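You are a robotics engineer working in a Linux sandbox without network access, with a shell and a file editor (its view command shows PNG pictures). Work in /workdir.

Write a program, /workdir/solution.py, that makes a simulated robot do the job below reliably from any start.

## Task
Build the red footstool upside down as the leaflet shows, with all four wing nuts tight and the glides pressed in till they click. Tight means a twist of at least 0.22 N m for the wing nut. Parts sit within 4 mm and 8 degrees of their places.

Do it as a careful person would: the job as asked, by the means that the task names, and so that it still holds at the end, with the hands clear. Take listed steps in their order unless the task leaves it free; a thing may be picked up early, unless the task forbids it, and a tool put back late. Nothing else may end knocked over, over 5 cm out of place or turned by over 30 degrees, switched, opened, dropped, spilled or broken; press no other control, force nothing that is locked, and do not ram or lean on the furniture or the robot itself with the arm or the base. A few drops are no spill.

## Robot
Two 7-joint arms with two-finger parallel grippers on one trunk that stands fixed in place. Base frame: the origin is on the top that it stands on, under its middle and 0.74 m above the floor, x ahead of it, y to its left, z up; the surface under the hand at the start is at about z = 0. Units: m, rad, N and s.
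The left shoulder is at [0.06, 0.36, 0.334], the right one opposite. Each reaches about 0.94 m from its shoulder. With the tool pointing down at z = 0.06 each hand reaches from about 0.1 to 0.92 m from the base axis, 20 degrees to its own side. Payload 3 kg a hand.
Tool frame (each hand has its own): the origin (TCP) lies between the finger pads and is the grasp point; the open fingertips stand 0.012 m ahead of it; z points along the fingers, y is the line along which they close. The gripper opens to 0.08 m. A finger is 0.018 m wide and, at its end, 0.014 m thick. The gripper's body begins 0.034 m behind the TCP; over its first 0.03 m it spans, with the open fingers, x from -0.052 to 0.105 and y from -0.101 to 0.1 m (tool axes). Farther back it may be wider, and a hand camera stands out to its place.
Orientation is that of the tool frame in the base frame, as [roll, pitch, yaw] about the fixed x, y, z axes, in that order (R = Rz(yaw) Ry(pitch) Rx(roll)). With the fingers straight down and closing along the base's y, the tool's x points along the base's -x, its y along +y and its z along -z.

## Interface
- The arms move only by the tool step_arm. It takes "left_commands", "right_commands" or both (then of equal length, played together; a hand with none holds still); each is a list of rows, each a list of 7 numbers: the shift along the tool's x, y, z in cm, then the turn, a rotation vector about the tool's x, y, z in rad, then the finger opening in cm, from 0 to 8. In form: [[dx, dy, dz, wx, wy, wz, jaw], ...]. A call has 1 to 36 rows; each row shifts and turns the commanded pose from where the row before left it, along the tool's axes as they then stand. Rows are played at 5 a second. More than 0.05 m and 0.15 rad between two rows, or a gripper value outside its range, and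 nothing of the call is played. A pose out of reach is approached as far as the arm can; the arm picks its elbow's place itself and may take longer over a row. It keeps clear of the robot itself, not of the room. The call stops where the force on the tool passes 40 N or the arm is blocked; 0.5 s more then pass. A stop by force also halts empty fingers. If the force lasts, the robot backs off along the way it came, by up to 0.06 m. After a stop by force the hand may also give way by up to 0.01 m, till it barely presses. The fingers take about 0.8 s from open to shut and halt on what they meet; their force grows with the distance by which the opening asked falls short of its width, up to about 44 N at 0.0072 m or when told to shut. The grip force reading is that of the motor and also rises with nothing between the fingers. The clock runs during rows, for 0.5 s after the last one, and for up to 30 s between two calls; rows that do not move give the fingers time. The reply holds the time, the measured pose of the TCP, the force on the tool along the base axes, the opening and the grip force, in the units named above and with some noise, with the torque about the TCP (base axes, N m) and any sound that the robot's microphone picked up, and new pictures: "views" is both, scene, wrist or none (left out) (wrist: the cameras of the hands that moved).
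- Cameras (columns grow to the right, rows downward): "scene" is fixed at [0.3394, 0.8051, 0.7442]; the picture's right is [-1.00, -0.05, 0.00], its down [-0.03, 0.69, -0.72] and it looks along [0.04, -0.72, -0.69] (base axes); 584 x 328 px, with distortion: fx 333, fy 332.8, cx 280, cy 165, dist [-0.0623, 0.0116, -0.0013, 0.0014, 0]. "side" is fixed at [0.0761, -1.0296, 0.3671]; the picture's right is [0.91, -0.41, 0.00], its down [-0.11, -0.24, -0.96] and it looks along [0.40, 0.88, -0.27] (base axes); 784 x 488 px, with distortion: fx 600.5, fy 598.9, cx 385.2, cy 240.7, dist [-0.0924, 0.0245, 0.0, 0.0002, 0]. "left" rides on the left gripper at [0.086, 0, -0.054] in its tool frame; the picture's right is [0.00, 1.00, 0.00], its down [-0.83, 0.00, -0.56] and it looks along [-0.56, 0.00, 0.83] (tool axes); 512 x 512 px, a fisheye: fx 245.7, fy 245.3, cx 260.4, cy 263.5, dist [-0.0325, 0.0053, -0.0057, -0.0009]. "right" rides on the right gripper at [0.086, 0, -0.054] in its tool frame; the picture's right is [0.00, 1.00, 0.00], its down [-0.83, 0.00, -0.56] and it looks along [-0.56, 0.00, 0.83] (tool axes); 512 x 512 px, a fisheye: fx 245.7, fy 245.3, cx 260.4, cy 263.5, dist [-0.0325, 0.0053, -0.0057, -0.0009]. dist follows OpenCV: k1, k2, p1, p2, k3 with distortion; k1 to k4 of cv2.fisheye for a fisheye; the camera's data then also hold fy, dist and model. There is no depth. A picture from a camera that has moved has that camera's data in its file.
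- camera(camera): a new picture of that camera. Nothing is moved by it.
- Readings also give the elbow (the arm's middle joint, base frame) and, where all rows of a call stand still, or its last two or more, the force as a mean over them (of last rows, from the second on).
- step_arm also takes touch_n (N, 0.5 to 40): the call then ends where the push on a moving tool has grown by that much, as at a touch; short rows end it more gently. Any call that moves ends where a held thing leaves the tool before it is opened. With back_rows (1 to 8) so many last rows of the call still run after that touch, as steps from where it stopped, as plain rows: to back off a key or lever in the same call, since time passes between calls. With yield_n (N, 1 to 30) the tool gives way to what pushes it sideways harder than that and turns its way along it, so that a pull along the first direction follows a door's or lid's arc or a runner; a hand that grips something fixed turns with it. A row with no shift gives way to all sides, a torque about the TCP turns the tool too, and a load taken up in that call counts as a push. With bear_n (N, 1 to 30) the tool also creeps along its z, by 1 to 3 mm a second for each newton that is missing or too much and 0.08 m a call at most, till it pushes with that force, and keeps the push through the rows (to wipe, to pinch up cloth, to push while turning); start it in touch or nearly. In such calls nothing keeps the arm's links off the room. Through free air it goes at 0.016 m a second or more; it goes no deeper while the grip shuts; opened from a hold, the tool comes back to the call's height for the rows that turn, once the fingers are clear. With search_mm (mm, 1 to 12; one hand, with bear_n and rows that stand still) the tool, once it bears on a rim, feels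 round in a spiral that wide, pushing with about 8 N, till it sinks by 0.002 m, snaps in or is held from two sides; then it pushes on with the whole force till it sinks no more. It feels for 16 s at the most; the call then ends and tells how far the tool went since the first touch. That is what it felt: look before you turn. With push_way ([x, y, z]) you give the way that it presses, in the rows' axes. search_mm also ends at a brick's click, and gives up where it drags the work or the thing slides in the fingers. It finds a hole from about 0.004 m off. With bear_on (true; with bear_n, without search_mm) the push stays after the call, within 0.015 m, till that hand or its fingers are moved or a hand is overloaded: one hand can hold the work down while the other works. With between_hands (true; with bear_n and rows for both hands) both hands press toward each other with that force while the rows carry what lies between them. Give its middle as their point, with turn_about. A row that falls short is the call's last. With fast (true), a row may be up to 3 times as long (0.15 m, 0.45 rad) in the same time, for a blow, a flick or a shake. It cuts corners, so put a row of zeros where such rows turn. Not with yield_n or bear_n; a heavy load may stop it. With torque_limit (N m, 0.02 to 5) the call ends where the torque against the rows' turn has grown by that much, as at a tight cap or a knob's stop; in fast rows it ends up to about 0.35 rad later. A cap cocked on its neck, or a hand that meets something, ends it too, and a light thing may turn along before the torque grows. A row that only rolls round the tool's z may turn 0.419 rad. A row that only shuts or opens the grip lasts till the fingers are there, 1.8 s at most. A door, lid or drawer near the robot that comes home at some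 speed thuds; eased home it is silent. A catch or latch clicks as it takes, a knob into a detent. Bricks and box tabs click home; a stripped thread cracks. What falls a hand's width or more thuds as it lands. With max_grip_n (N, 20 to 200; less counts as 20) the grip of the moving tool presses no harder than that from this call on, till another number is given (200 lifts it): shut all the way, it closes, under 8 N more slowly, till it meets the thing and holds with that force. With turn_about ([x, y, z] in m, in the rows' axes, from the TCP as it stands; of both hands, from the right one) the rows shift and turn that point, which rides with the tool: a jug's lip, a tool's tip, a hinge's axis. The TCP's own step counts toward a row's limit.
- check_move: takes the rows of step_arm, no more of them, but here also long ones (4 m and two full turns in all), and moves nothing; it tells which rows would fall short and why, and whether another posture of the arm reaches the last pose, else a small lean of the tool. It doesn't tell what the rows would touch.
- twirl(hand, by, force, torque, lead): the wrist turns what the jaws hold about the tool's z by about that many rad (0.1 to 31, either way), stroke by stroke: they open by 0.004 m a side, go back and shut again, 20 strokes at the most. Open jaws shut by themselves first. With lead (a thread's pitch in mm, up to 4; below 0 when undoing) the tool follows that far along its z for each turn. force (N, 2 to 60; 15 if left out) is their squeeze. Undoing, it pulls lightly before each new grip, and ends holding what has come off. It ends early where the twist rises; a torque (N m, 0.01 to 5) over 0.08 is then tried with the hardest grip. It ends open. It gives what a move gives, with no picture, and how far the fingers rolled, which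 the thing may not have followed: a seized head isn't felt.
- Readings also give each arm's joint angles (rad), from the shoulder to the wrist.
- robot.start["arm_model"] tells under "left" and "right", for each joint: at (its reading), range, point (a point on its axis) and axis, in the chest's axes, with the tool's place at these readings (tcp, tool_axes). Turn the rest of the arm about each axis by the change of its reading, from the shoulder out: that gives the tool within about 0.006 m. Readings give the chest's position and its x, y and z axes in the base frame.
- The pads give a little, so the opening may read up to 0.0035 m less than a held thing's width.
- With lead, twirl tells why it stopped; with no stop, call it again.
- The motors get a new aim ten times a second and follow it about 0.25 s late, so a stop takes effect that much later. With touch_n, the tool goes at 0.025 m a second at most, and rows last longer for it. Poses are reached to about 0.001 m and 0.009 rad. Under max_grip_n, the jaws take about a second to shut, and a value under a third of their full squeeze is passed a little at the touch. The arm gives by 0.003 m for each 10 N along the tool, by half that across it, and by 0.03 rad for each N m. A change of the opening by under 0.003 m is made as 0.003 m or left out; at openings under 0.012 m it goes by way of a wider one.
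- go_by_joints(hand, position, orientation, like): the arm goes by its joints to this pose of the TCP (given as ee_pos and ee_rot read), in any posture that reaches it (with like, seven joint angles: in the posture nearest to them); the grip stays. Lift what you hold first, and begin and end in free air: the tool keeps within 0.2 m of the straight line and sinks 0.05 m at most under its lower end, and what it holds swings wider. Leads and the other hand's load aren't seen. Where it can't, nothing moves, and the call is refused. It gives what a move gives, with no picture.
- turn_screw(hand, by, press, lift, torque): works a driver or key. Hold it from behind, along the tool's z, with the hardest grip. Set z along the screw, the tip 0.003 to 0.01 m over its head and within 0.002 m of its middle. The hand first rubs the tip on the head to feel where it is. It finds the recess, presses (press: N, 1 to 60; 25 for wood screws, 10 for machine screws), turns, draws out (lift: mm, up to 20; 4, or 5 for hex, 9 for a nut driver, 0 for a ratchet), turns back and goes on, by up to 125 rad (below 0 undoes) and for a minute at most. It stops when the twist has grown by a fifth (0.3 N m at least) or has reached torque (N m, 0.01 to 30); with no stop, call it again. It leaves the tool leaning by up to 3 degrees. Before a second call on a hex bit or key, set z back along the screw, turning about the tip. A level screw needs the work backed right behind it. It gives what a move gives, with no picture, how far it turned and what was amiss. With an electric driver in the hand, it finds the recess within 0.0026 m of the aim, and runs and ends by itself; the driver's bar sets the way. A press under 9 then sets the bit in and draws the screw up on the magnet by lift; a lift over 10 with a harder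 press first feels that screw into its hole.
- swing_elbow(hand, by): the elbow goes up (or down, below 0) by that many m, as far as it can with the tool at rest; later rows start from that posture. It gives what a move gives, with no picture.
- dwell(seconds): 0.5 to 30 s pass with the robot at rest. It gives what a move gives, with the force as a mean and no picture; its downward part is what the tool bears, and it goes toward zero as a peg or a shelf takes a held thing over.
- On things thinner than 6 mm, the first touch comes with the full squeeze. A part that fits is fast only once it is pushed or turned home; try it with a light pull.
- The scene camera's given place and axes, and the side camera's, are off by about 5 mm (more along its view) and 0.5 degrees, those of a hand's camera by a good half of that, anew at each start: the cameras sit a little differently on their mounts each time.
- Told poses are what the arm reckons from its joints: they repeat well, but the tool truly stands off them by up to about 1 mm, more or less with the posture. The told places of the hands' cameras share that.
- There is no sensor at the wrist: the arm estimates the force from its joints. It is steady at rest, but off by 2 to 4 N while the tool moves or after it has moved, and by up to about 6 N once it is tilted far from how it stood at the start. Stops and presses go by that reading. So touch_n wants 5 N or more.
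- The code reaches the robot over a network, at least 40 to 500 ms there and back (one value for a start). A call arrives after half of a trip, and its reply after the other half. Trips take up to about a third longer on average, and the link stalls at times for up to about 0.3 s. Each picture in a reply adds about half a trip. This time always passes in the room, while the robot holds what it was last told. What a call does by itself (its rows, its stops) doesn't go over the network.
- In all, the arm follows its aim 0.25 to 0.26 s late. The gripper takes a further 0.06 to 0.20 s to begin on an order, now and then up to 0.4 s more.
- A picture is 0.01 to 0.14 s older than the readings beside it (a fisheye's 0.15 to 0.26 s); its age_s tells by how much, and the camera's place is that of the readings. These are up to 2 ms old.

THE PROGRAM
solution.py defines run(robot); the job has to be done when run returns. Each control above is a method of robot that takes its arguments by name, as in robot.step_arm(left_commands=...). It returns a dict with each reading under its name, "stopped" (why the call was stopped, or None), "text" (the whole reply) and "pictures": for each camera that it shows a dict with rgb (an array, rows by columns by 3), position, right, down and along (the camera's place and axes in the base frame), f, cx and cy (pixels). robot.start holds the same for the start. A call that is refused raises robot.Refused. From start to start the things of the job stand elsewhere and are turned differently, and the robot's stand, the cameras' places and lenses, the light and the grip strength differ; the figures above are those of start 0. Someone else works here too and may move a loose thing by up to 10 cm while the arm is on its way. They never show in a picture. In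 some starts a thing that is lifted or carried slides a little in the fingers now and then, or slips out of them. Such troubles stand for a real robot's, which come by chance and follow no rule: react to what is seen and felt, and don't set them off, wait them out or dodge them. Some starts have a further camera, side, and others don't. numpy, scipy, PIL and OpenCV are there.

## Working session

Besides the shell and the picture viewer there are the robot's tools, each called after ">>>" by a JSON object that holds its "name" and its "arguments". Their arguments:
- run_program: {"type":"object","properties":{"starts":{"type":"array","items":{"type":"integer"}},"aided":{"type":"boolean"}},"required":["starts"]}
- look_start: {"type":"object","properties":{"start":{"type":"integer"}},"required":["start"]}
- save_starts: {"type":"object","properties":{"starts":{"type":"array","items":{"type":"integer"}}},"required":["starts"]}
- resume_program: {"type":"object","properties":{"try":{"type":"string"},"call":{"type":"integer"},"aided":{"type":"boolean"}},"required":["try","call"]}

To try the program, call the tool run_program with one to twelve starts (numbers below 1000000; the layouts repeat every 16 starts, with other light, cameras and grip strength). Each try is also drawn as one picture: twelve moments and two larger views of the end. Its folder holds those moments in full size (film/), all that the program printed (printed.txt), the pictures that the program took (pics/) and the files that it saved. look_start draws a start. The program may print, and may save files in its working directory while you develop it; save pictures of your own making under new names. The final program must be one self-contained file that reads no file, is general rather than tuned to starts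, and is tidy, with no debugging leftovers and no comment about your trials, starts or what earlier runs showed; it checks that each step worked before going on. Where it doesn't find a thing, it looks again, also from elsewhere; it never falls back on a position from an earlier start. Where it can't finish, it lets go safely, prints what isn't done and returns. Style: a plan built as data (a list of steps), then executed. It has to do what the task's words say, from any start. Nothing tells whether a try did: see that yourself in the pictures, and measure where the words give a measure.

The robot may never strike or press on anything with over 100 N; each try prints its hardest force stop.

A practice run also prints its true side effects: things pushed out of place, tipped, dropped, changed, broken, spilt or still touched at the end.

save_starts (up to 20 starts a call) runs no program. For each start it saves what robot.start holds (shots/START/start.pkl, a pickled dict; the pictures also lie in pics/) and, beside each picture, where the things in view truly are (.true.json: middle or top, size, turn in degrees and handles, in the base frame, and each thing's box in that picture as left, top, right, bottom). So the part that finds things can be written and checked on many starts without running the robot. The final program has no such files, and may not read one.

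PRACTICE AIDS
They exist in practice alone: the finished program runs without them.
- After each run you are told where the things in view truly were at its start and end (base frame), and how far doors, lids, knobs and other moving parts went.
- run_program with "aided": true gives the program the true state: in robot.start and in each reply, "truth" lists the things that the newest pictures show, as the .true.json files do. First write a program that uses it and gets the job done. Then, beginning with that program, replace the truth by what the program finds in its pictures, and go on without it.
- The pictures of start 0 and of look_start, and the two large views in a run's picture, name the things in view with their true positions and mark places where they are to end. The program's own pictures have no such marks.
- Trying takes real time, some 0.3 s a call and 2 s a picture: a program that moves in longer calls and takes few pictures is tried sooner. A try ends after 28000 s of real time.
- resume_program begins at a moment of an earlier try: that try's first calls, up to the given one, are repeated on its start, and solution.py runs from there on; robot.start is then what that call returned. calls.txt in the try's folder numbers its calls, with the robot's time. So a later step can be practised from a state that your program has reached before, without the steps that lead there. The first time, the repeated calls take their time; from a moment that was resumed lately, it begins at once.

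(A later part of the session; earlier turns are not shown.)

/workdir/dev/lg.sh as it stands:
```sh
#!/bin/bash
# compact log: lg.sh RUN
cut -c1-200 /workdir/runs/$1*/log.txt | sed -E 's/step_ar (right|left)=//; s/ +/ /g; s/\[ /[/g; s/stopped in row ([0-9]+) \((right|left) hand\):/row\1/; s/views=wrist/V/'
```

```bash
cd /workdir && dev/lg.sh 025 | tail -42 | cut -c1-170; echo; dev/lg.sh 023 | grep -vE "lag" | head -50 | cut -c1-120
```

```text
#347 t617.8 r 4 p [162.3 206.3 89. ] F [-1.6 0.4 -2.3] M [0. 0.16 -0.16] w0.0 g27.7 
#348 t618.8 r 2 V p [162.3 206.5 89. ] F [-1.7 0.4 -2.4] M [-0.01 0.15 -0.17] w0.0 g27.5 
 held glide score 0.00 at [162.3 207.01 64.8 ] yaw 125.4 tilt 0.1 moved [0. 0. 0.] [0. -0. 0.]
#349 t621.1 r go_by_j p [311.6 131. 433.4] F [-2.5 2.1 -2.6] M [-0.22 0.1 -0.14] w0.0 g27.7 
#350 t623.8 r go_by_j p [448.4 -106. 279.3] F [-1.5 2.4 -1. ] M [-0.15 0.29 -0.03] w0.0 g27.8 
#351 t624.6 r 1 p [450.3 -105.8 279.5] F [-2.3 2.7 -0.9] M [-0.15 0.18 -0.01] w0.0 g27.9 
#352 t625.6 r 2 V p [450.2 -105.8 279.4] F [-2.5 2.7 -0.9] M [-0.15 0.17 -0.01] w0.0 g28.1 
 held glide score 0.00 at [449.76 -105.55 255.2 ] yaw -179.3 tilt 0.2 moved [0. 0. 0.] [0. 0. 0.]
 leg leg score 0.74 at [449.18 -105.83 55.45] yaw 90.8 tilt 0.3 moved [-0.68 0.79 0.38] [-0.39 -0.11 0.04]
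#353 t626.9 r 3 p [448.4 -106.3 262.9] F [-0.1 2.2 1.5] M [-0.28 0.35 -0.05] w0.0 g28.3 
#354 t627.9 r 2 V p [448.5 -106.2 263.1] F [-0.2 2. 1.5] M [-0.26 0.34 -0.05] w0.0 g28.2 
 held glide score 0.00 at [448.22 -105.91 238.89] yaw -179.4 tilt 0.2 moved [0. 0. 0.] [-0. -0. 0.]
 leg leg score 0.73 at [449.07 -105.84 55.58] yaw 90.6 tilt 0.3 moved [-0.15 0.14 0.13] [-0.02 -0.09 -0.19]
#355 t628.8 r 1 p [448.4 -106.4 261. ] F [0.5 2.1 1.1] M [-0.21 0.31 0. ] w0.0 g28.4 
#356 t629.8 r 2 V p [448.4 -106.4 261.2] F [0.5 2. 1.2] M [-0.21 0.32 0. ] w0.0 g28.0 
#357 t634.0 r 28 touch=6 p [449.4 -106.9 246.9] F [-1.5 -0.8 0. ] M [0.06 0.11 -0.04] w0.0 g27.9 row18 TOUCH 
#358 t635.1 r 2 p [449.4 -106.9 246.9] F [-1.6 -0.6 -0.3] M [0.07 0.12 -0.05] w0.0 g28.0 
depth [0.87 -0.75 2.11]
#359 t637.1 r 15 touch=12 p [449.6 -106.8 246.8] F [-1.4 -0.2 -0.8] M [0.07 0.18 -0.15] w0.0 g27.4 row7 TOUCH 
#360 t638.1 r 2 p [448.9 -107. 247. ] F [-0.8 0.1 -0.2] M [0.06 0.31 -0.12] w0.0 g28.0 
depth [0.37 -0.85 2.21]
#361 t640.8 r 15 touch=20 p [449.8 -106.9 247. ] F [-2.3 0.7 0.4] M [-0.06 0.07 -0.11] w0.0 g27.6 row10 TOUCH 
#362 t641.8 r 2 p [449.9 -106.9 247.1] F [-2.9 1.2 0.2] M [-0.05 0.12 -0.12] w0.0 g27.5 
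depth [1.37 -0.75 2.31]
#363 t645.4 r 15 touch=30 p [450.2 -107.1 246.9] F [-1.4 1.7 2.3] M [-0.12 -0.03 0. ] w0.0 g27.9 row15 TOUCH 
#364 t646.5 r 2 p [449. -107.1 247.1] F [-2.5 1.5 -0.1] M [-0.08 0.03 -0.02] w0.0 g28.4 
depth [0.47 -0.95 2.31]
#365 t647.5 r 2 V p [449. -107.1 247.1] F [-2.5 1.5 -0.1] M [-0.09 0.02 -0.02] w0.0 g28.4 
#366 t648.7 r 1 p [449. -107.1 247.1] F [-2.4 1.4 -0.3] M [-0.09 0.02 -0.01] w34.0 g0.0 
#367 t649.7 r 2 p [448.4 -106.8 276.7] F [-1.1 1.2 -0.9] M [-0.12 0.3 0.02] w34.0 g0.1 
#368 t650.8 r 2 V p [448.5 -106.7 276.5] F [-1.1 1.3 -0.8] M [-0.13 0.31 0.02] w34.0 g0.1 
#369 t652.0 r 1 p [448.5 -106.7 276.5] F [-1.2 1.3 -0.7] M [-0.12 0.29 0.03] w0.0 g28.6 
#370 t653.2 r 3 p [448.5 -106.4 270.1] F [-2.1 0.8 -0.6] M [-0.06 0.04 -0.1 ] w0.0 g28.3 
#371 t658.8 r 26 touch=8 p [449.1 -106.4 245. ] F [-1. 1.3 1.3] M [-0.21 0.26 -0.14] w0.0 g28.3 row25 TOUCH 
#372 t659.8 r 2 p [449.1 -106.4 245. ] F [-1.2 1.3 0.9] M [-0.21 0.26 -0.14] w0.0 g27.8 
press [0.94 -0.51 -9.58]
#373 t661.4 r 5 touch=25 p [449.1 -106.4 245. ] F [-1.9 -1.1 11.4] M [-0.21 0.37 -0.16] w0.0 g27.7 
#374 t662.4 r 2 p [449.1 -106.4 245. ] F [-1.8 -1.1 11.3] M [-0.21 0.38 -0.12] w0.0 g27.9 
press [0.94 -0.51 -9.58]
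#375 t663.6 r 3 p [447.5 -105.8 289.7] F [-2. 1.4 -1.4] M [-0.24 0.06 -0.16] w0.0 g27.9 
#376 t664.4 r 1 p [448.5 -105.8 294.2] F [-3.3 0.8 -2.3] M [-0.07 -0.05 -0.13] w0.0 g27.6 
#377 t665.4 r 2 V p [448.5 -105.8 294. ] F [-3.5 0.9 -2.3] M [-0.06 -0.05 -0.13] w0.0 g28.2 

[[-0.01 -1. -0. 0.37]
 [1. -0.01 0. 0.06]
 [-0. -0. 1. 0.12]
 [0. 0. 0. 1. ]] [[-0.98 -0.21 0. 0.37]
 [0.21 -0.98 0. 0.06]
 [0. 0. 1. 0.12]
 [0. 0. 0. 1. ]]
#295 t523.9 r 5 p [371. 61.9 257.8] F [-0.5 -0.2 -2.2] M [0.01 0.14 -0.1 ] w39.8 g0.0 
#296 t526.0 r 1 p [371. 62. 257.4] F [-0.5 -0.2 -2.1] M [0.01 0.14 -0.1 ] w39.8 g0.0 
#297 t531.1 r go_by_j p [372.2 61.6 259.6] F [-1.1 0.8 -1.4] M [-0.16 0.13 -0.02] w39.8 g0.1 
stroke right [168, 156] pitch -7.016709298534874e-15 nut 168.1134665388093 cpu 1.2863114390000001
#298 t533.4 r 8 p [372.9 61.8 169.4] F [-1.2 0.9 1.1] M [-0.18 -0.02 -0.07] w39.8 g0.0 
#299 t534.2 r 1 p [371.5 62.9 169.4] F [-1.1 0.7 0. ] M [-0.07 -0.03 -0.09] w39.8 g0.1 
#300 t535.2 r 2 V p [371.6 62.9 169.3] F [-1.3 0.7 0.1] M [-0.07 -0.05 -0.09] w39.8 g0.1 
 top top score 0.84 at [371.87 3.05 -0.02] yaw 90.6 tilt 0.2 moved [-0.52 0.57 -0.08] [0.03 -0.01 -0.04]
 nut wing nut score 0.64 at [371.22 61.13 116.3 ] yaw 167.7 tilt 0.2 moved [-0.02 0.51 -0.37] [0.01 0.3 -0.35]
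#301 t538.0 r 9 touch=8 p [370.8 61.4 134.8] F [-1.3 1.3 -0.5] M [-0.14 0.02 -0.05] w39.8 g0.2 
#302 t539.2 r 3 p [370.8 61.4 134.9] F [-1.3 1.2 -0.3] M [-0.14 0.02 -0.05] w39.8 g0.2 
#303 t540.5 r 1 p [370.8 61.7 134.9] F [-0.7 2.8 -0.4] M [-0.14 0.1 -0.03] w13.3 g36.0 
#304 t541.7 r 3 p [370.8 61.7 134.9] F [-0.8 3. -0.4] M [-0.15 0.09 0. ] w13.3 g36.0 
#305 t543.1 r 4 p [370.7 61.8 134.9] F [-0.6 0.6 0.3] M [-0.21 0.17 0.07] w13.3 g35.3 
#306 t544.5 r 4 p [370.7 61.9 134.9] F [-2.1 3.4 0.1] M [-0.14 -0.14 0.04] w13.3 g36.2 
#307 t545.9 r 4 p [370.9 61.8 134.9] F [-3.2 5.3 1.2] M [-0.07 -0.14 -0.03] w13.3 g36.5 
#308 t546.9 r 2 V p [370.9 61.8 134.9] F [-3.3 4.8 1.2] M [-0.14 -0.12 -0.03] w13.3 g36.1 
#309 t548.2 r 1 p [371. 61.6 134.8] F [-3.4 1.3 1.2] M [-0.18 -0.14 -0.12] w38.4 g0.0 
#310 t549.4 r 3 p [371. 61.6 134.9] F [-3.3 1.2 1.2] M [-0.18 -0.13 -0.11] w38.4 g0.1 
#311 t550.4 r 2 p [370.8 61.4 170. ] F [-1.5 1.7 -1.8] M [-0.18 0.02 -0.11] w38.4 g0.0 
#312 t551.4 r 2 V p [370.8 61.4 169.7] F [-1.4 1.7 -1.6] M [-0.16 0.04 -0.11] w38.4 g0.0 
 top top score 0.75 at [371.51 3.2 -0.1 ] yaw 90.6 tilt 0.2 moved [0.13 0.33 -0.07] [0.02 -0.01 -0. ]
 nut wing nut score 0.64 at [370.71 61.03 116.18] yaw 162.4 tilt 0.1 moved [0.14 0.27 -0.07] [-0.04 -0.01 -5.33]
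#313 t553.2 r 5 p [370.3 61.1 259.6] F [-2.8 1.4 -1.1] M [-0.29 0.03 -0.07] w38.4 g0.0 
#314 t555.6 r 1 p [370.5 61.2 259.4] F [-2.8 1.5 -1. ] M [-0.29 0.03 -0.07] w38.4 g0.0 
#315 t561.1 r go_by_j p [371.4 60.5 261.4] F [-2.4 1.6 0.2] M [-0.24 0.04 -0.22] w38.4 g0.0 
stroke right [-72, -84, -96, -108] pitch 23.999999999999986 nut 162.39026177627264 cpu 1.6355328219999996
#316 t563.4 r 8 p [371. 60.7 171.1] F [-1.2 0.9 -0.1] M [-0.12 0.13 -0.1 ] w38.4 g0.0 
#317 t564.5 r 2 V p [370.8 60.8 171.2] F [-1.3 1.1 0. ] M [-0.14 0.12 -0.11] w38.4 g0.0 
 top top score 0.88 at [372.52 3.13 -0.25] yaw 90.6 tilt 0.2 moved [-0.09 -0.98 -0.16] [-0.02 -0.01 0.04]
 nut wing nut score 0.53 at [372.02 61.37 117.12] yaw 160.8 tilt 0.1 moved [-0.25 -0.52 1.09] [-0. 0.02 -1.65]
#318 t567.2 r 9 touch=8 p [372.1 61.4 136. ] F [-2. 0.4 -0.1] M [-0.04 0.03 -0.3 ] w38.4 g0.0 
#319 t568.4 r 3 p [372.1 61.4 135.9] F [-2. 0.3 -0.1] M [-0.03 0.03 -0.31] w38.4 g0.1 
#320 t569.4 r 1 p [369.7 63.2 136.6] F [-5.3 3.3 -0.2] M [0.25 0.06 0.19] w17.5 g36.0 
#321 t570.6 r 3 p [369.8 63.1 136.6] F [-5.2 3. -0.3] M [0.28 0.09 0.19] w17.3 g36.5 
#322 t572.0 r 4 p [370. 63.2 136.6] F [-5. 7.4 3. ] M [-0.07 0.01 0.23] w17.0 g36.1 
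#323 t573.4 r 4 p [370.2 63.3 136.6] F [-3.6 7.9 -0.4] M [-0.01 -0.03 0.32] w17.0 g35.7 
#324 t574.8 r 4 p [370.4 63.4 136.6] F [-5.2 7. 2.7] M [-0.07 0.1 0.23] w17.0 g35.4 
#325 t576.2 r 4 p [370.5 63.4 136.7] F [-4.3 5.8 -0.8] M [0.16 -0.15 0.32] w17.3 g36.1 
#326 t577.6 r 4 p [370.6 63.4 136.7] F [-2.5 7. -0.9] M [-0.02 -0.05 0.28] w17.3 g35.9 
#327 t579.0 r 4 p [370.8 63.5 136.7] F [-4.6 6. 0.2] M [-0.03 0.02 0.25] w17.5 g36.7 
#328 t580.5 r 4 p [370.9 63.6 136.7] F [-2.6 7.4 -0.3] M [-0.02 -0.03 0.29] w17.7 g36.1 
#329 t581.9 r 4 p [370.9 63.9 136.8] F [-0.4 9.4 -0.8] M [-0.11 0.05 0.38] w18.2 g36.4 
```

```bash
cd /workdir && dev/lg.sh 025 | head -48 | cut -c1-170; cat runs/025*/printed.txt | head; grep -h "heard" runs/*/log.txt | sed 's/.*heard/heard/' | sort | uniq -c
```

```text
#295 t524.0 r 5 p [371.3 62. 257.8] F [-0.9 -0.6 -2.5] M [0.07 0.1 -0.09] w39.8 g0.0 
cpu 1.564413283 [[0.5 0.87 -0. 0. ]
 [0.87 -0.5 -0. 0. ]
 [-0. 0. -1. 0.02]]
#296 t526.5 l step_ar left_=1 p [311.8 752.2 614.5] F [-0.4 1.4 -0.4] M [-0.1 -0.08 -0.08] w40.0 g0.0 
#297 t529.5 r go_by_j p [577.7 -205.9 459. ] F [-0.1 0. 0.1] M [0.02 0.2 -0.11] w39.8 g0.1 
#298 t532.8 r go_by_j p [311.4 -751.7 614.9] F [-0.4 0.3 0. ] M [-0.07 0.12 -0.18] w39.8 g0.0 
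#299 t536.4 l go_by_j p [358.2 732. 359.1] F [-3.6 4.9 -1.3] M [0.26 0.17 0.31] w40.0 g0.0 
#300 t538.7 l go_by_j p [382.9 432.5 89. ] F [-0.3 2.1 0.3] M [-0.1 0.08 -0.12] w40.0 g0.1 
#301 t539.7 l step_ar left_=2 V p [383. 432.9 88.9] F [-0.3 2.2 0.3] M [-0.12 0.09 -0.11] w40.0 g0.1 
 part glide score 0.75 at [382.97 432.41 -0. ] yaw -0.2 tilt 0.0 moved [-0.05 -0.2 -0. ] [0. 0. 0.]
#302 t540.8 l step_ar left_=2 p [382.6 431.9 53.7] F [-0.7 1.9 0.6] M [-0.03 -0.08 -0.08] w40.0 g0.1 
#303 t542.8 l step_ar left_=7 touch=10 p [383.2 432.1 24.2] F [1. 2.6 1.9] M [-0.19 0.12 0. ] w40.0 g0.0 
#304 t544.0 l step_ar left_=1 p [383.2 432.1 24.2] F [1. 2.7 1.9] M [-0.18 0.13 -0.02] w22.3 g36.3 
#305 t545.4 l step_ar left_=4 p [382.3 432.6 88.7] F [-1.6 1.2 -1. ] M [0.01 -0.16 -0.24] w22.3 g36.4 
#306 t546.4 l step_ar left_=2 V p [382.5 432.6 88.5] F [-1.6 1.3 -0.8] M [-0.01 -0.17 -0.23] w22.3 g36.2 
 held glide score 0.03 at [382.27 432.9 64.3 ] yaw -0.2 tilt 0.0 moved [-0.01 0. -0. ] [0. -0. 0.]
#307 t550.0 l go_by_j p [573.6 509.2 312.5] F [-0.9 4. 0.1] M [-0.08 0.06 -0.03] w22.3 g36.5 
#308 go_by_joints REFUSED it found no way there; nothing moved [-1.31 0.61 1.52 2.06 -1.32 1.79 -1.68] [-0.03 -0.63 0.49 2.13 -0.02 1.55 -2.77]
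#309 t553.4 l go_by_j p [445.9 50.1 357.6] F [-0.7 3.9 0. ] M [-0.27 0.01 -0.17] w22.3 g36.3 
#310 t555.6 l go_by_j p [298.4 -106.5 279.7] F [1.1 2.4 0.5] M [-0.09 0.24 -0.05] w22.3 g36.0 
#311 t556.5 l step_ar left_=1 p [297.6 -106.5 278.5] F [1.1 1.8 0.9] M [-0.08 0.23 -0.09] w22.3 g36.3 
#312 t557.5 l step_ar left_=2 V p [297.6 -106.5 278.6] F [1.2 1.9 0.9] M [-0.08 0.25 -0.1 ] w22.3 g36.1 
 held glide score 0.01 at [297.98 -106.34 254.41] yaw -89.5 tilt 0.3 moved [-0.01 -0. -0.01] [0. -0. -0.]
 leg leg score 0.80 at [299.02 -106.28 54.83] yaw 0.7 tilt 0.1 moved [0.3 0.34 0.11] [-0.07 -0.02 0.03]
#313 t558.7 l step_ar left_=3 p [297.7 -106.5 262.3] F [-0.3 1.6 1.3] M [-0.07 -0.05 -0.02] w22.3 g36.7 
#314 t559.7 l step_ar left_=2 V p [297.8 -106.5 262.5] F [-0.3 1.6 1.3] M [-0.03 -0.04 -0.03] w22.3 g35.7 
 held glide score 0.02 at [298.14 -106.31 238.35] yaw -89.5 tilt 0.3 moved [-0.05 -0. -0.04] [0. -0. -0.]
 leg leg score 0.79 at [299.21 -106.53 54.97] yaw 0.7 tilt 0.2 moved [0.07 -0.19 0.14] [-0.04 -0.07 -0.01]
#315 t560.7 l step_ar left_=1 p [298. -106.4 259.9] F [-0.5 1.4 1.7] M [-0.08 -0.04 0.07] w22.3 g35.8 
#316 t561.7 l step_ar left_=2 V p [298. -106.4 260.1] F [-0.4 1.4 1.6] M [-0.09 -0.03 0.07] w22.3 g36.1 
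#317 t565.8 l step_ar left_=29 touch=6 p [298.8 -107.4 247.6] F [0.2 2.2 1.4] M [-0.08 -0.1 0.05] w22.3 g35.5 row17 TOUCH 
#318 t566.8 l step_ar left_=2 p [298.5 -106.1 247.6] F [0. 1.4 1.1] M [-0.08 -0.06 -0.02] w22.3 g35.6 
depth [0.12 0.45 3.48]
#319 t568.7 l step_ar left_=16 touch=12 p [298.7 -106.9 247.7] F [0.1 2.4 0.8] M [-0.13 -0.02 -0.12] w22.3 g36.0 row6 TOUCH 
#320 t569.8 l step_ar left_=2 p [298.7 -106.9 247.7] F [0.1 2.2 0.1] M [-0.14 -0.03 -0.13] w22.3 g36.1 
depth [0.32 -0.35 3.58]
#321 t572.6 l step_ar left_=16 touch=20 p [299. -107. 246.3] F [-0.1 2.8 0.3] M [-0.24 -0.01 -0.13] w22.3 g35.7 row11 TOUCH heard: snap
#322 t573.7 l step_ar left_=2 p [298.2 -106.8 246.4] F [-0.5 1.2 0.1] M [-0.16 -0.13 -0.1 ] w22.3 g36.1 
depth [-0.18 -0.25 2.28]
#323 t577.3 l step_ar left_=15 touch=30 p [298.9 -107. 245.5] F [-0.1 1.8 0.9] M [-0.21 0.03 -0.04] w22.3 g36.3 row15 TOUCH 
#324 t578.3 l step_ar left_=2 p [298.4 -106.8 245.5] F [0.2 2.1 -0.2] M [-0.39 0.04 -0.02] w22.3 g36.1 
depth [0.02 -0.25 1.38]
#325 t579.3 l step_ar left_=2 V p [298.4 -106.7 245.5] F [0.2 2.1 -0.4] M [-0.37 0.05 -0.03] w22.3 g35.7 
#326 t580.4 l step_ar left_=1 p [298.4 -106.7 245.5] F [-0.1 2.6 -0.1] M [-0.27 -0.02 0. ] w34.3 g0.0 
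#327 t581.4 l step_ar left_=2 p [298.4 -106.6 275. ] F [0.1 1.9 -1.4] M [-0.08 -0.04 -0.11] w34.3 g0.0 
#328 t582.4 l step_ar left_=2 V p [298.3 -106.7 274.8] F [0.2 2. -1.4] M [-0.09 -0.03 -0.13] w34.3 g0.1 
#329 t583.7 l step_ar left_=1 p [298.3 -106.7 274.7] F [0.2 1.9 -1.4] M [-0.09 -0.03 -0.12] w0.0 g26.6 
      1 heard: snap
      1 heard: thud
```

```bash
cd /workdir && dev/lg.sh 014_start4 | sed -n 1,200p | grep -E "touch|depth|seated|held|part" | cut -c1-150 | head -70; dev/lg.sh 023 | grep -E "lag|stroke|nut " | awk '{printf "%s; ", $0}' | sed -E 's/([0-9]\.[0-9]{2})[0-9]+/\1/g' | cut -c1-2500
```

```text
 part leg score 0.78 at [531.8 -89.11 0.06] yaw 156.2 tilt 0.1 moved [0.53 -0.71 0.01] [0.01 -0. 0.09]
#27 t63.6 r 7 touch=10 p [532.1 -88.8 169.1] F [-0.6 -0.7 1. ] M [0.14 0. -0.04] w40.0 g0.1 
 held leg score 0.83 at [531.26 -88.74 65.52] yaw 156.0 tilt 0.1 moved [-0.07 0.14 -0.65] [0. 0.1 0.2]
 held leg score 0.79 at [440.23 -95.72 94.06] yaw 177.6 tilt 0.1 moved [0.04 0.18 0.06] [0.08 0.06 0.78]
 held leg score 0.78 at [441.04 -94.82 78.47] yaw 178.5 tilt 0.1 moved [-0.12 -0.21 -0.01] [0.1 0.08 0.06]
#37 t76.8 r 8 touch=8 p [442. -94.1 223.8] F [-2.9 -0.9 8. ] M [-0.01 0.08 -0.12] w23.3 g44.1 
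depth [0.93 0.9 1.03]
 seated leg score 0.82 at [441.24 -94.92 55.16] yaw 178.6 tilt 0.2 moved [-0.63 -0.57 0.92] [0.17 -0.04 0.1 ]
 part leg score 0.84 at [564.66 15.83 0.12] yaw 76.3 tilt 0.0 moved [-0.99 -0.19 -0. ] [-0. 0. 0.08]
#50 t96.9 l step_ar left_=7 touch=10 p [564.4 16.1 168.7] F [-0.8 -1.2 1.1] M [0.19 -0.06 0.21] w40.0 g0.1 
 held leg score 0.78 at [564.18 15.89 65.39] yaw 76.2 tilt 0.3 moved [-0.19 0.12 0.23] [0.34 0.02 0.05]
 held leg score 0.79 at [290.44 -92.06 94.07] yaw -91.0 tilt 0.6 moved [-0.63 -0.87 -0.17] [0.22 0.21 -0.39]
 held leg score 0.83 at [291.08 -92.69 77.39] yaw -91.3 tilt 0.1 moved [0.11 -0.25 -0.03] [-0.17 -0.12 -0.14]
#61 t115.4 l step_ar left_=8 touch=8 p [290.3 -93. 223.8] F [-1.9 0.3 -0.2] M [-0.13 -0.12 0.07] w23.3 g43.8 row8 TOUCH 
depth [-0.04 -0.4 1.78]
 seated leg score 0.79 at [291.1 -92.74 54.4 ] yaw -91.1 tilt 0.3 moved [0.01 0.01 1.19] [-0.16 -0.23 0.39]
 part leg score 0.82 at [331.92 259.31 -0.08] yaw 92.1 tilt 0.0 moved [1.61 1.5 0.01] [-0.01 0.01 -0.29]
#73 t137.2 r 7 touch=10 p [331.5 259.4 169. ] F [-0.2 0.4 1. ] M [-0.03 0.16 0.01] w40.3 g0.1 
 held leg score 0.86 at [332.66 258.54 65.34] yaw 92.5 tilt 0.4 moved [0.31 0.06 -0.51] [0.29 0.17 -0.39]
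 held leg score 0.84 at [436.79 -317.69 94.28] yaw 89.3 tilt 0.5 moved [-0.26 -0.08 -0.23] [-0.13 -0.05 -0.02]
 held leg score 0.83 at [434.7 -316.29 77.42] yaw 88.5 tilt 0.2 moved [0.3 -0. 0.15] [0.07 -0.03 -0.03]
#83 t151.7 r 8 touch=8 p [434.6 -314.9 223.9] F [1.5 -0.5 0.5] M [-0.12 0.03 0.05] w22.9 g44.1 row8 TOUCH 
depth [0.06 0.02 1.89]
 seated leg score 0.84 at [434.76 -315.88 55.01] yaw 88.3 tilt 0.4 moved [0.01 0.81 1.26] [-0.26 0.1 -0.08]
 part leg score 0.82 at [175.06 203.81 -0.12] yaw -179.7 tilt 0.0 moved [0.98 -0.42 0. ] [-0. 0. 0.71]
#94 t168.7 r 7 touch=10 p [174.4 203.6 168.9] F [-1.5 -1. 1.6] M [0.12 0.02 -0.15] w40.0 g0.0 
 held leg score 0.74 at [175.61 204.24 64.36] yaw -179.9 tilt 0.4 moved [-0.22 -0.24 -0.37] [-0.13 -0.05 0.15]
 held leg score 0.73 at [284.3 -312.81 94.08] yaw -1.8 tilt 0.5 moved [0.47 -0.05 -0.06] [-0. 0.18 0.16]
 held leg score 0.76 at [284.25 -312. 77.96] yaw -1.8 tilt 0.1 moved [0.23 -0.02 -0.07] [0.02 0.04 -0.02]
#105 t186.2 r 8 touch=8 p [284.8 -311.2 223.8] F [0.6 -1.2 0.9] M [0.04 0.2 -0.01] w22.9 g44.2 row8 TOUCH 
depth [-0.37 0.04 1.85]
 seated leg score 0.84 at [284.34 -311.19 54.59] yaw -1.8 tilt 0.3 moved [-0.15 0.54 0.99] [0.01 0.3 -0.27]
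 part long rail score 0.95 at [522.47 -473.68 0.04] yaw -96.3 tilt 0.0 moved [0.01 0.24 0.01] [0. -0. -0.03]
#115 t203.7 r 7 touch=10 p [519.8 -495.7 40.4] F [-1.6 0.2 0.8] M [0.05 -0.07 0. ] w32.2 g0.0 
 held long rail score 0.92 at [522.44 -473.54 64.81] yaw -96.2 tilt 0.2 moved [-0. 0.1 -0.17] [0.12 0.08 -0.01]
 held long rail score 0.90 at [436.98 -206. 246.91] yaw 88.1 tilt 0.2 moved [0. -0.13 0.09] [-0.15 -0.15 0.14]
 held long rail score 0.69 at [437.96 -205.69 127.41] yaw 88.5 tilt 0.1 moved [-0. -0.01 -0.4 ] [-0.01 -0.04 0.04]
#125 t223.9 r 20 touch=8 p [438.6 -182.6 108.2] F [2.5 -0.8 2.8] M [0.24 0.38 0.01] w15.5 g43.8 row20 TOUCH 
depth [0.29 0.46 0.89]
 seated long rail score 0.93 at [437.76 -206.06 68.06] yaw 88.6 tilt 0.3 moved [-0.4 0.3 0.31] [-0.13 0.12 0.2 ]
 part long rail score 0.95 at [455.98 -487.39 0.06] yaw -86.1 tilt 0.0 moved [0.04 0.35 0.01] [-0. -0. 0.01]
#135 t241.6 r 7 touch=10 p [457.6 -509.1 40.6] F [-0.4 -0.8 2.5] M [0.22 -0.14 -0.09] w31.8 g0.1 
 held long rail score 0.92 at [455.53 -487.55 64.08] yaw -86.1 tilt 0.4 moved [-0.01 0.3 0.28] [0.36 0.1 0.06]
 held long rail score 0.88 at [288.29 -201.68 247.19] yaw 88.1 tilt 0.6 moved [-0. 0.14 -0.22] [0.16 0.07 -0.06]
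 held long rail score 0.73 at [287.76 -201.48 127.71] yaw 88.5 tilt 0.3 moved [0.01 -0.18 -0.1 ] [-0.21 -0.14 0.11]
stroke right [168, 156] pitch -7.01e-15 nut 168.11 cpu 1.28;  nut wing nut score 0.64 at [371.22 61.13 116.3 ] yaw 167.7 tilt 0.2 moved [-0.02 0.51 -0.37] [0.01 0.3 -0.35];  lag 0.34 at 164.07;  lag 0.44 at 160.07;  lag 0.20 at 156.07;  nut wing nut score 0.64 at [370.71 61.03 116.18] yaw 162.4 tilt 0.1 moved [0.14 0.27 -0.07] [-0.04 -0.01 -5.33]; stroke right [-72, -84, -96, -108] pitch 23.99 nut 162.39 cpu 1.63;  nut wing nut score 0.53 at [372.02 61.37 117.12] yaw 160.8 tilt 0.1 moved [-0.25 -0.52 1.09] [-0. 0.02 -1.65];  lag 1.44 at -75.55;  lag 1.20 at -79.55;  lag 1.36 at -83.55;  lag 1.35 at -87.55;  lag 1.45 at -91.55;  lag 1.44 at -95.55;  lag 1.54 at -99.55;  lag 1.42 at -103.55;  lag 0.03 at -107.55;  nut wing nut score 0.48 at [373.72 58.37 117.56] yaw 113.4 tilt 0.2 moved [-0.54 -0.02 0.52] [0.02 -0. -47.25]; stroke right [101, 89, 77] pitch -15.00 nut 113.37 cpu 1.10;  nut wing nut score 0.57 at [372.93 58.93 115.95] yaw 112.4 tilt 0.2 moved [0.47 0.74 -1.61] [-0.04 0.01 -0.89];  lag 0.05 at 97.32;  lag -0.06 at 93.32;  lag 0.15 at 89.32;  lag 0.37 at 85.32;  lag 1.04 at 81.32;  lag 1.20 at 77.32;  nut wing nut score 0.55 at [373.19 59.05 115.85] yaw 108.4 tilt 0.2 moved [-0.13 -0.56 -0.1 ] [0.08 -0.04 -4.05]; stroke right [-72, -84, -96, -108] pitch 23.99 nut 108.40 cpu 1.10;  nut wing nut score 0.51 at [374.47 58.44 117.09] yaw 108.7 tilt 0.2 moved [0.01 0.21 1.26] [-0.05 0.04 1.15];  lag 0.12 at -76.52;  lag 0.50 at -80.52;  lag 0.32 at -84.52;  lag 0.14 at -88.52;  lag 0.12 at -92.52;  lag 0.23 at -96.52;  lag 1.13 at -100.52;  lag 1.29 at -104.51;  lag 1.51 at -108.51;  nut wing nut score 0.45 at [375. 58.46 117.44] yaw 98.7 tilt 0.3 moved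 [0.26 0.33 0.28] [-0.05 0.02 -9.69]; 
```

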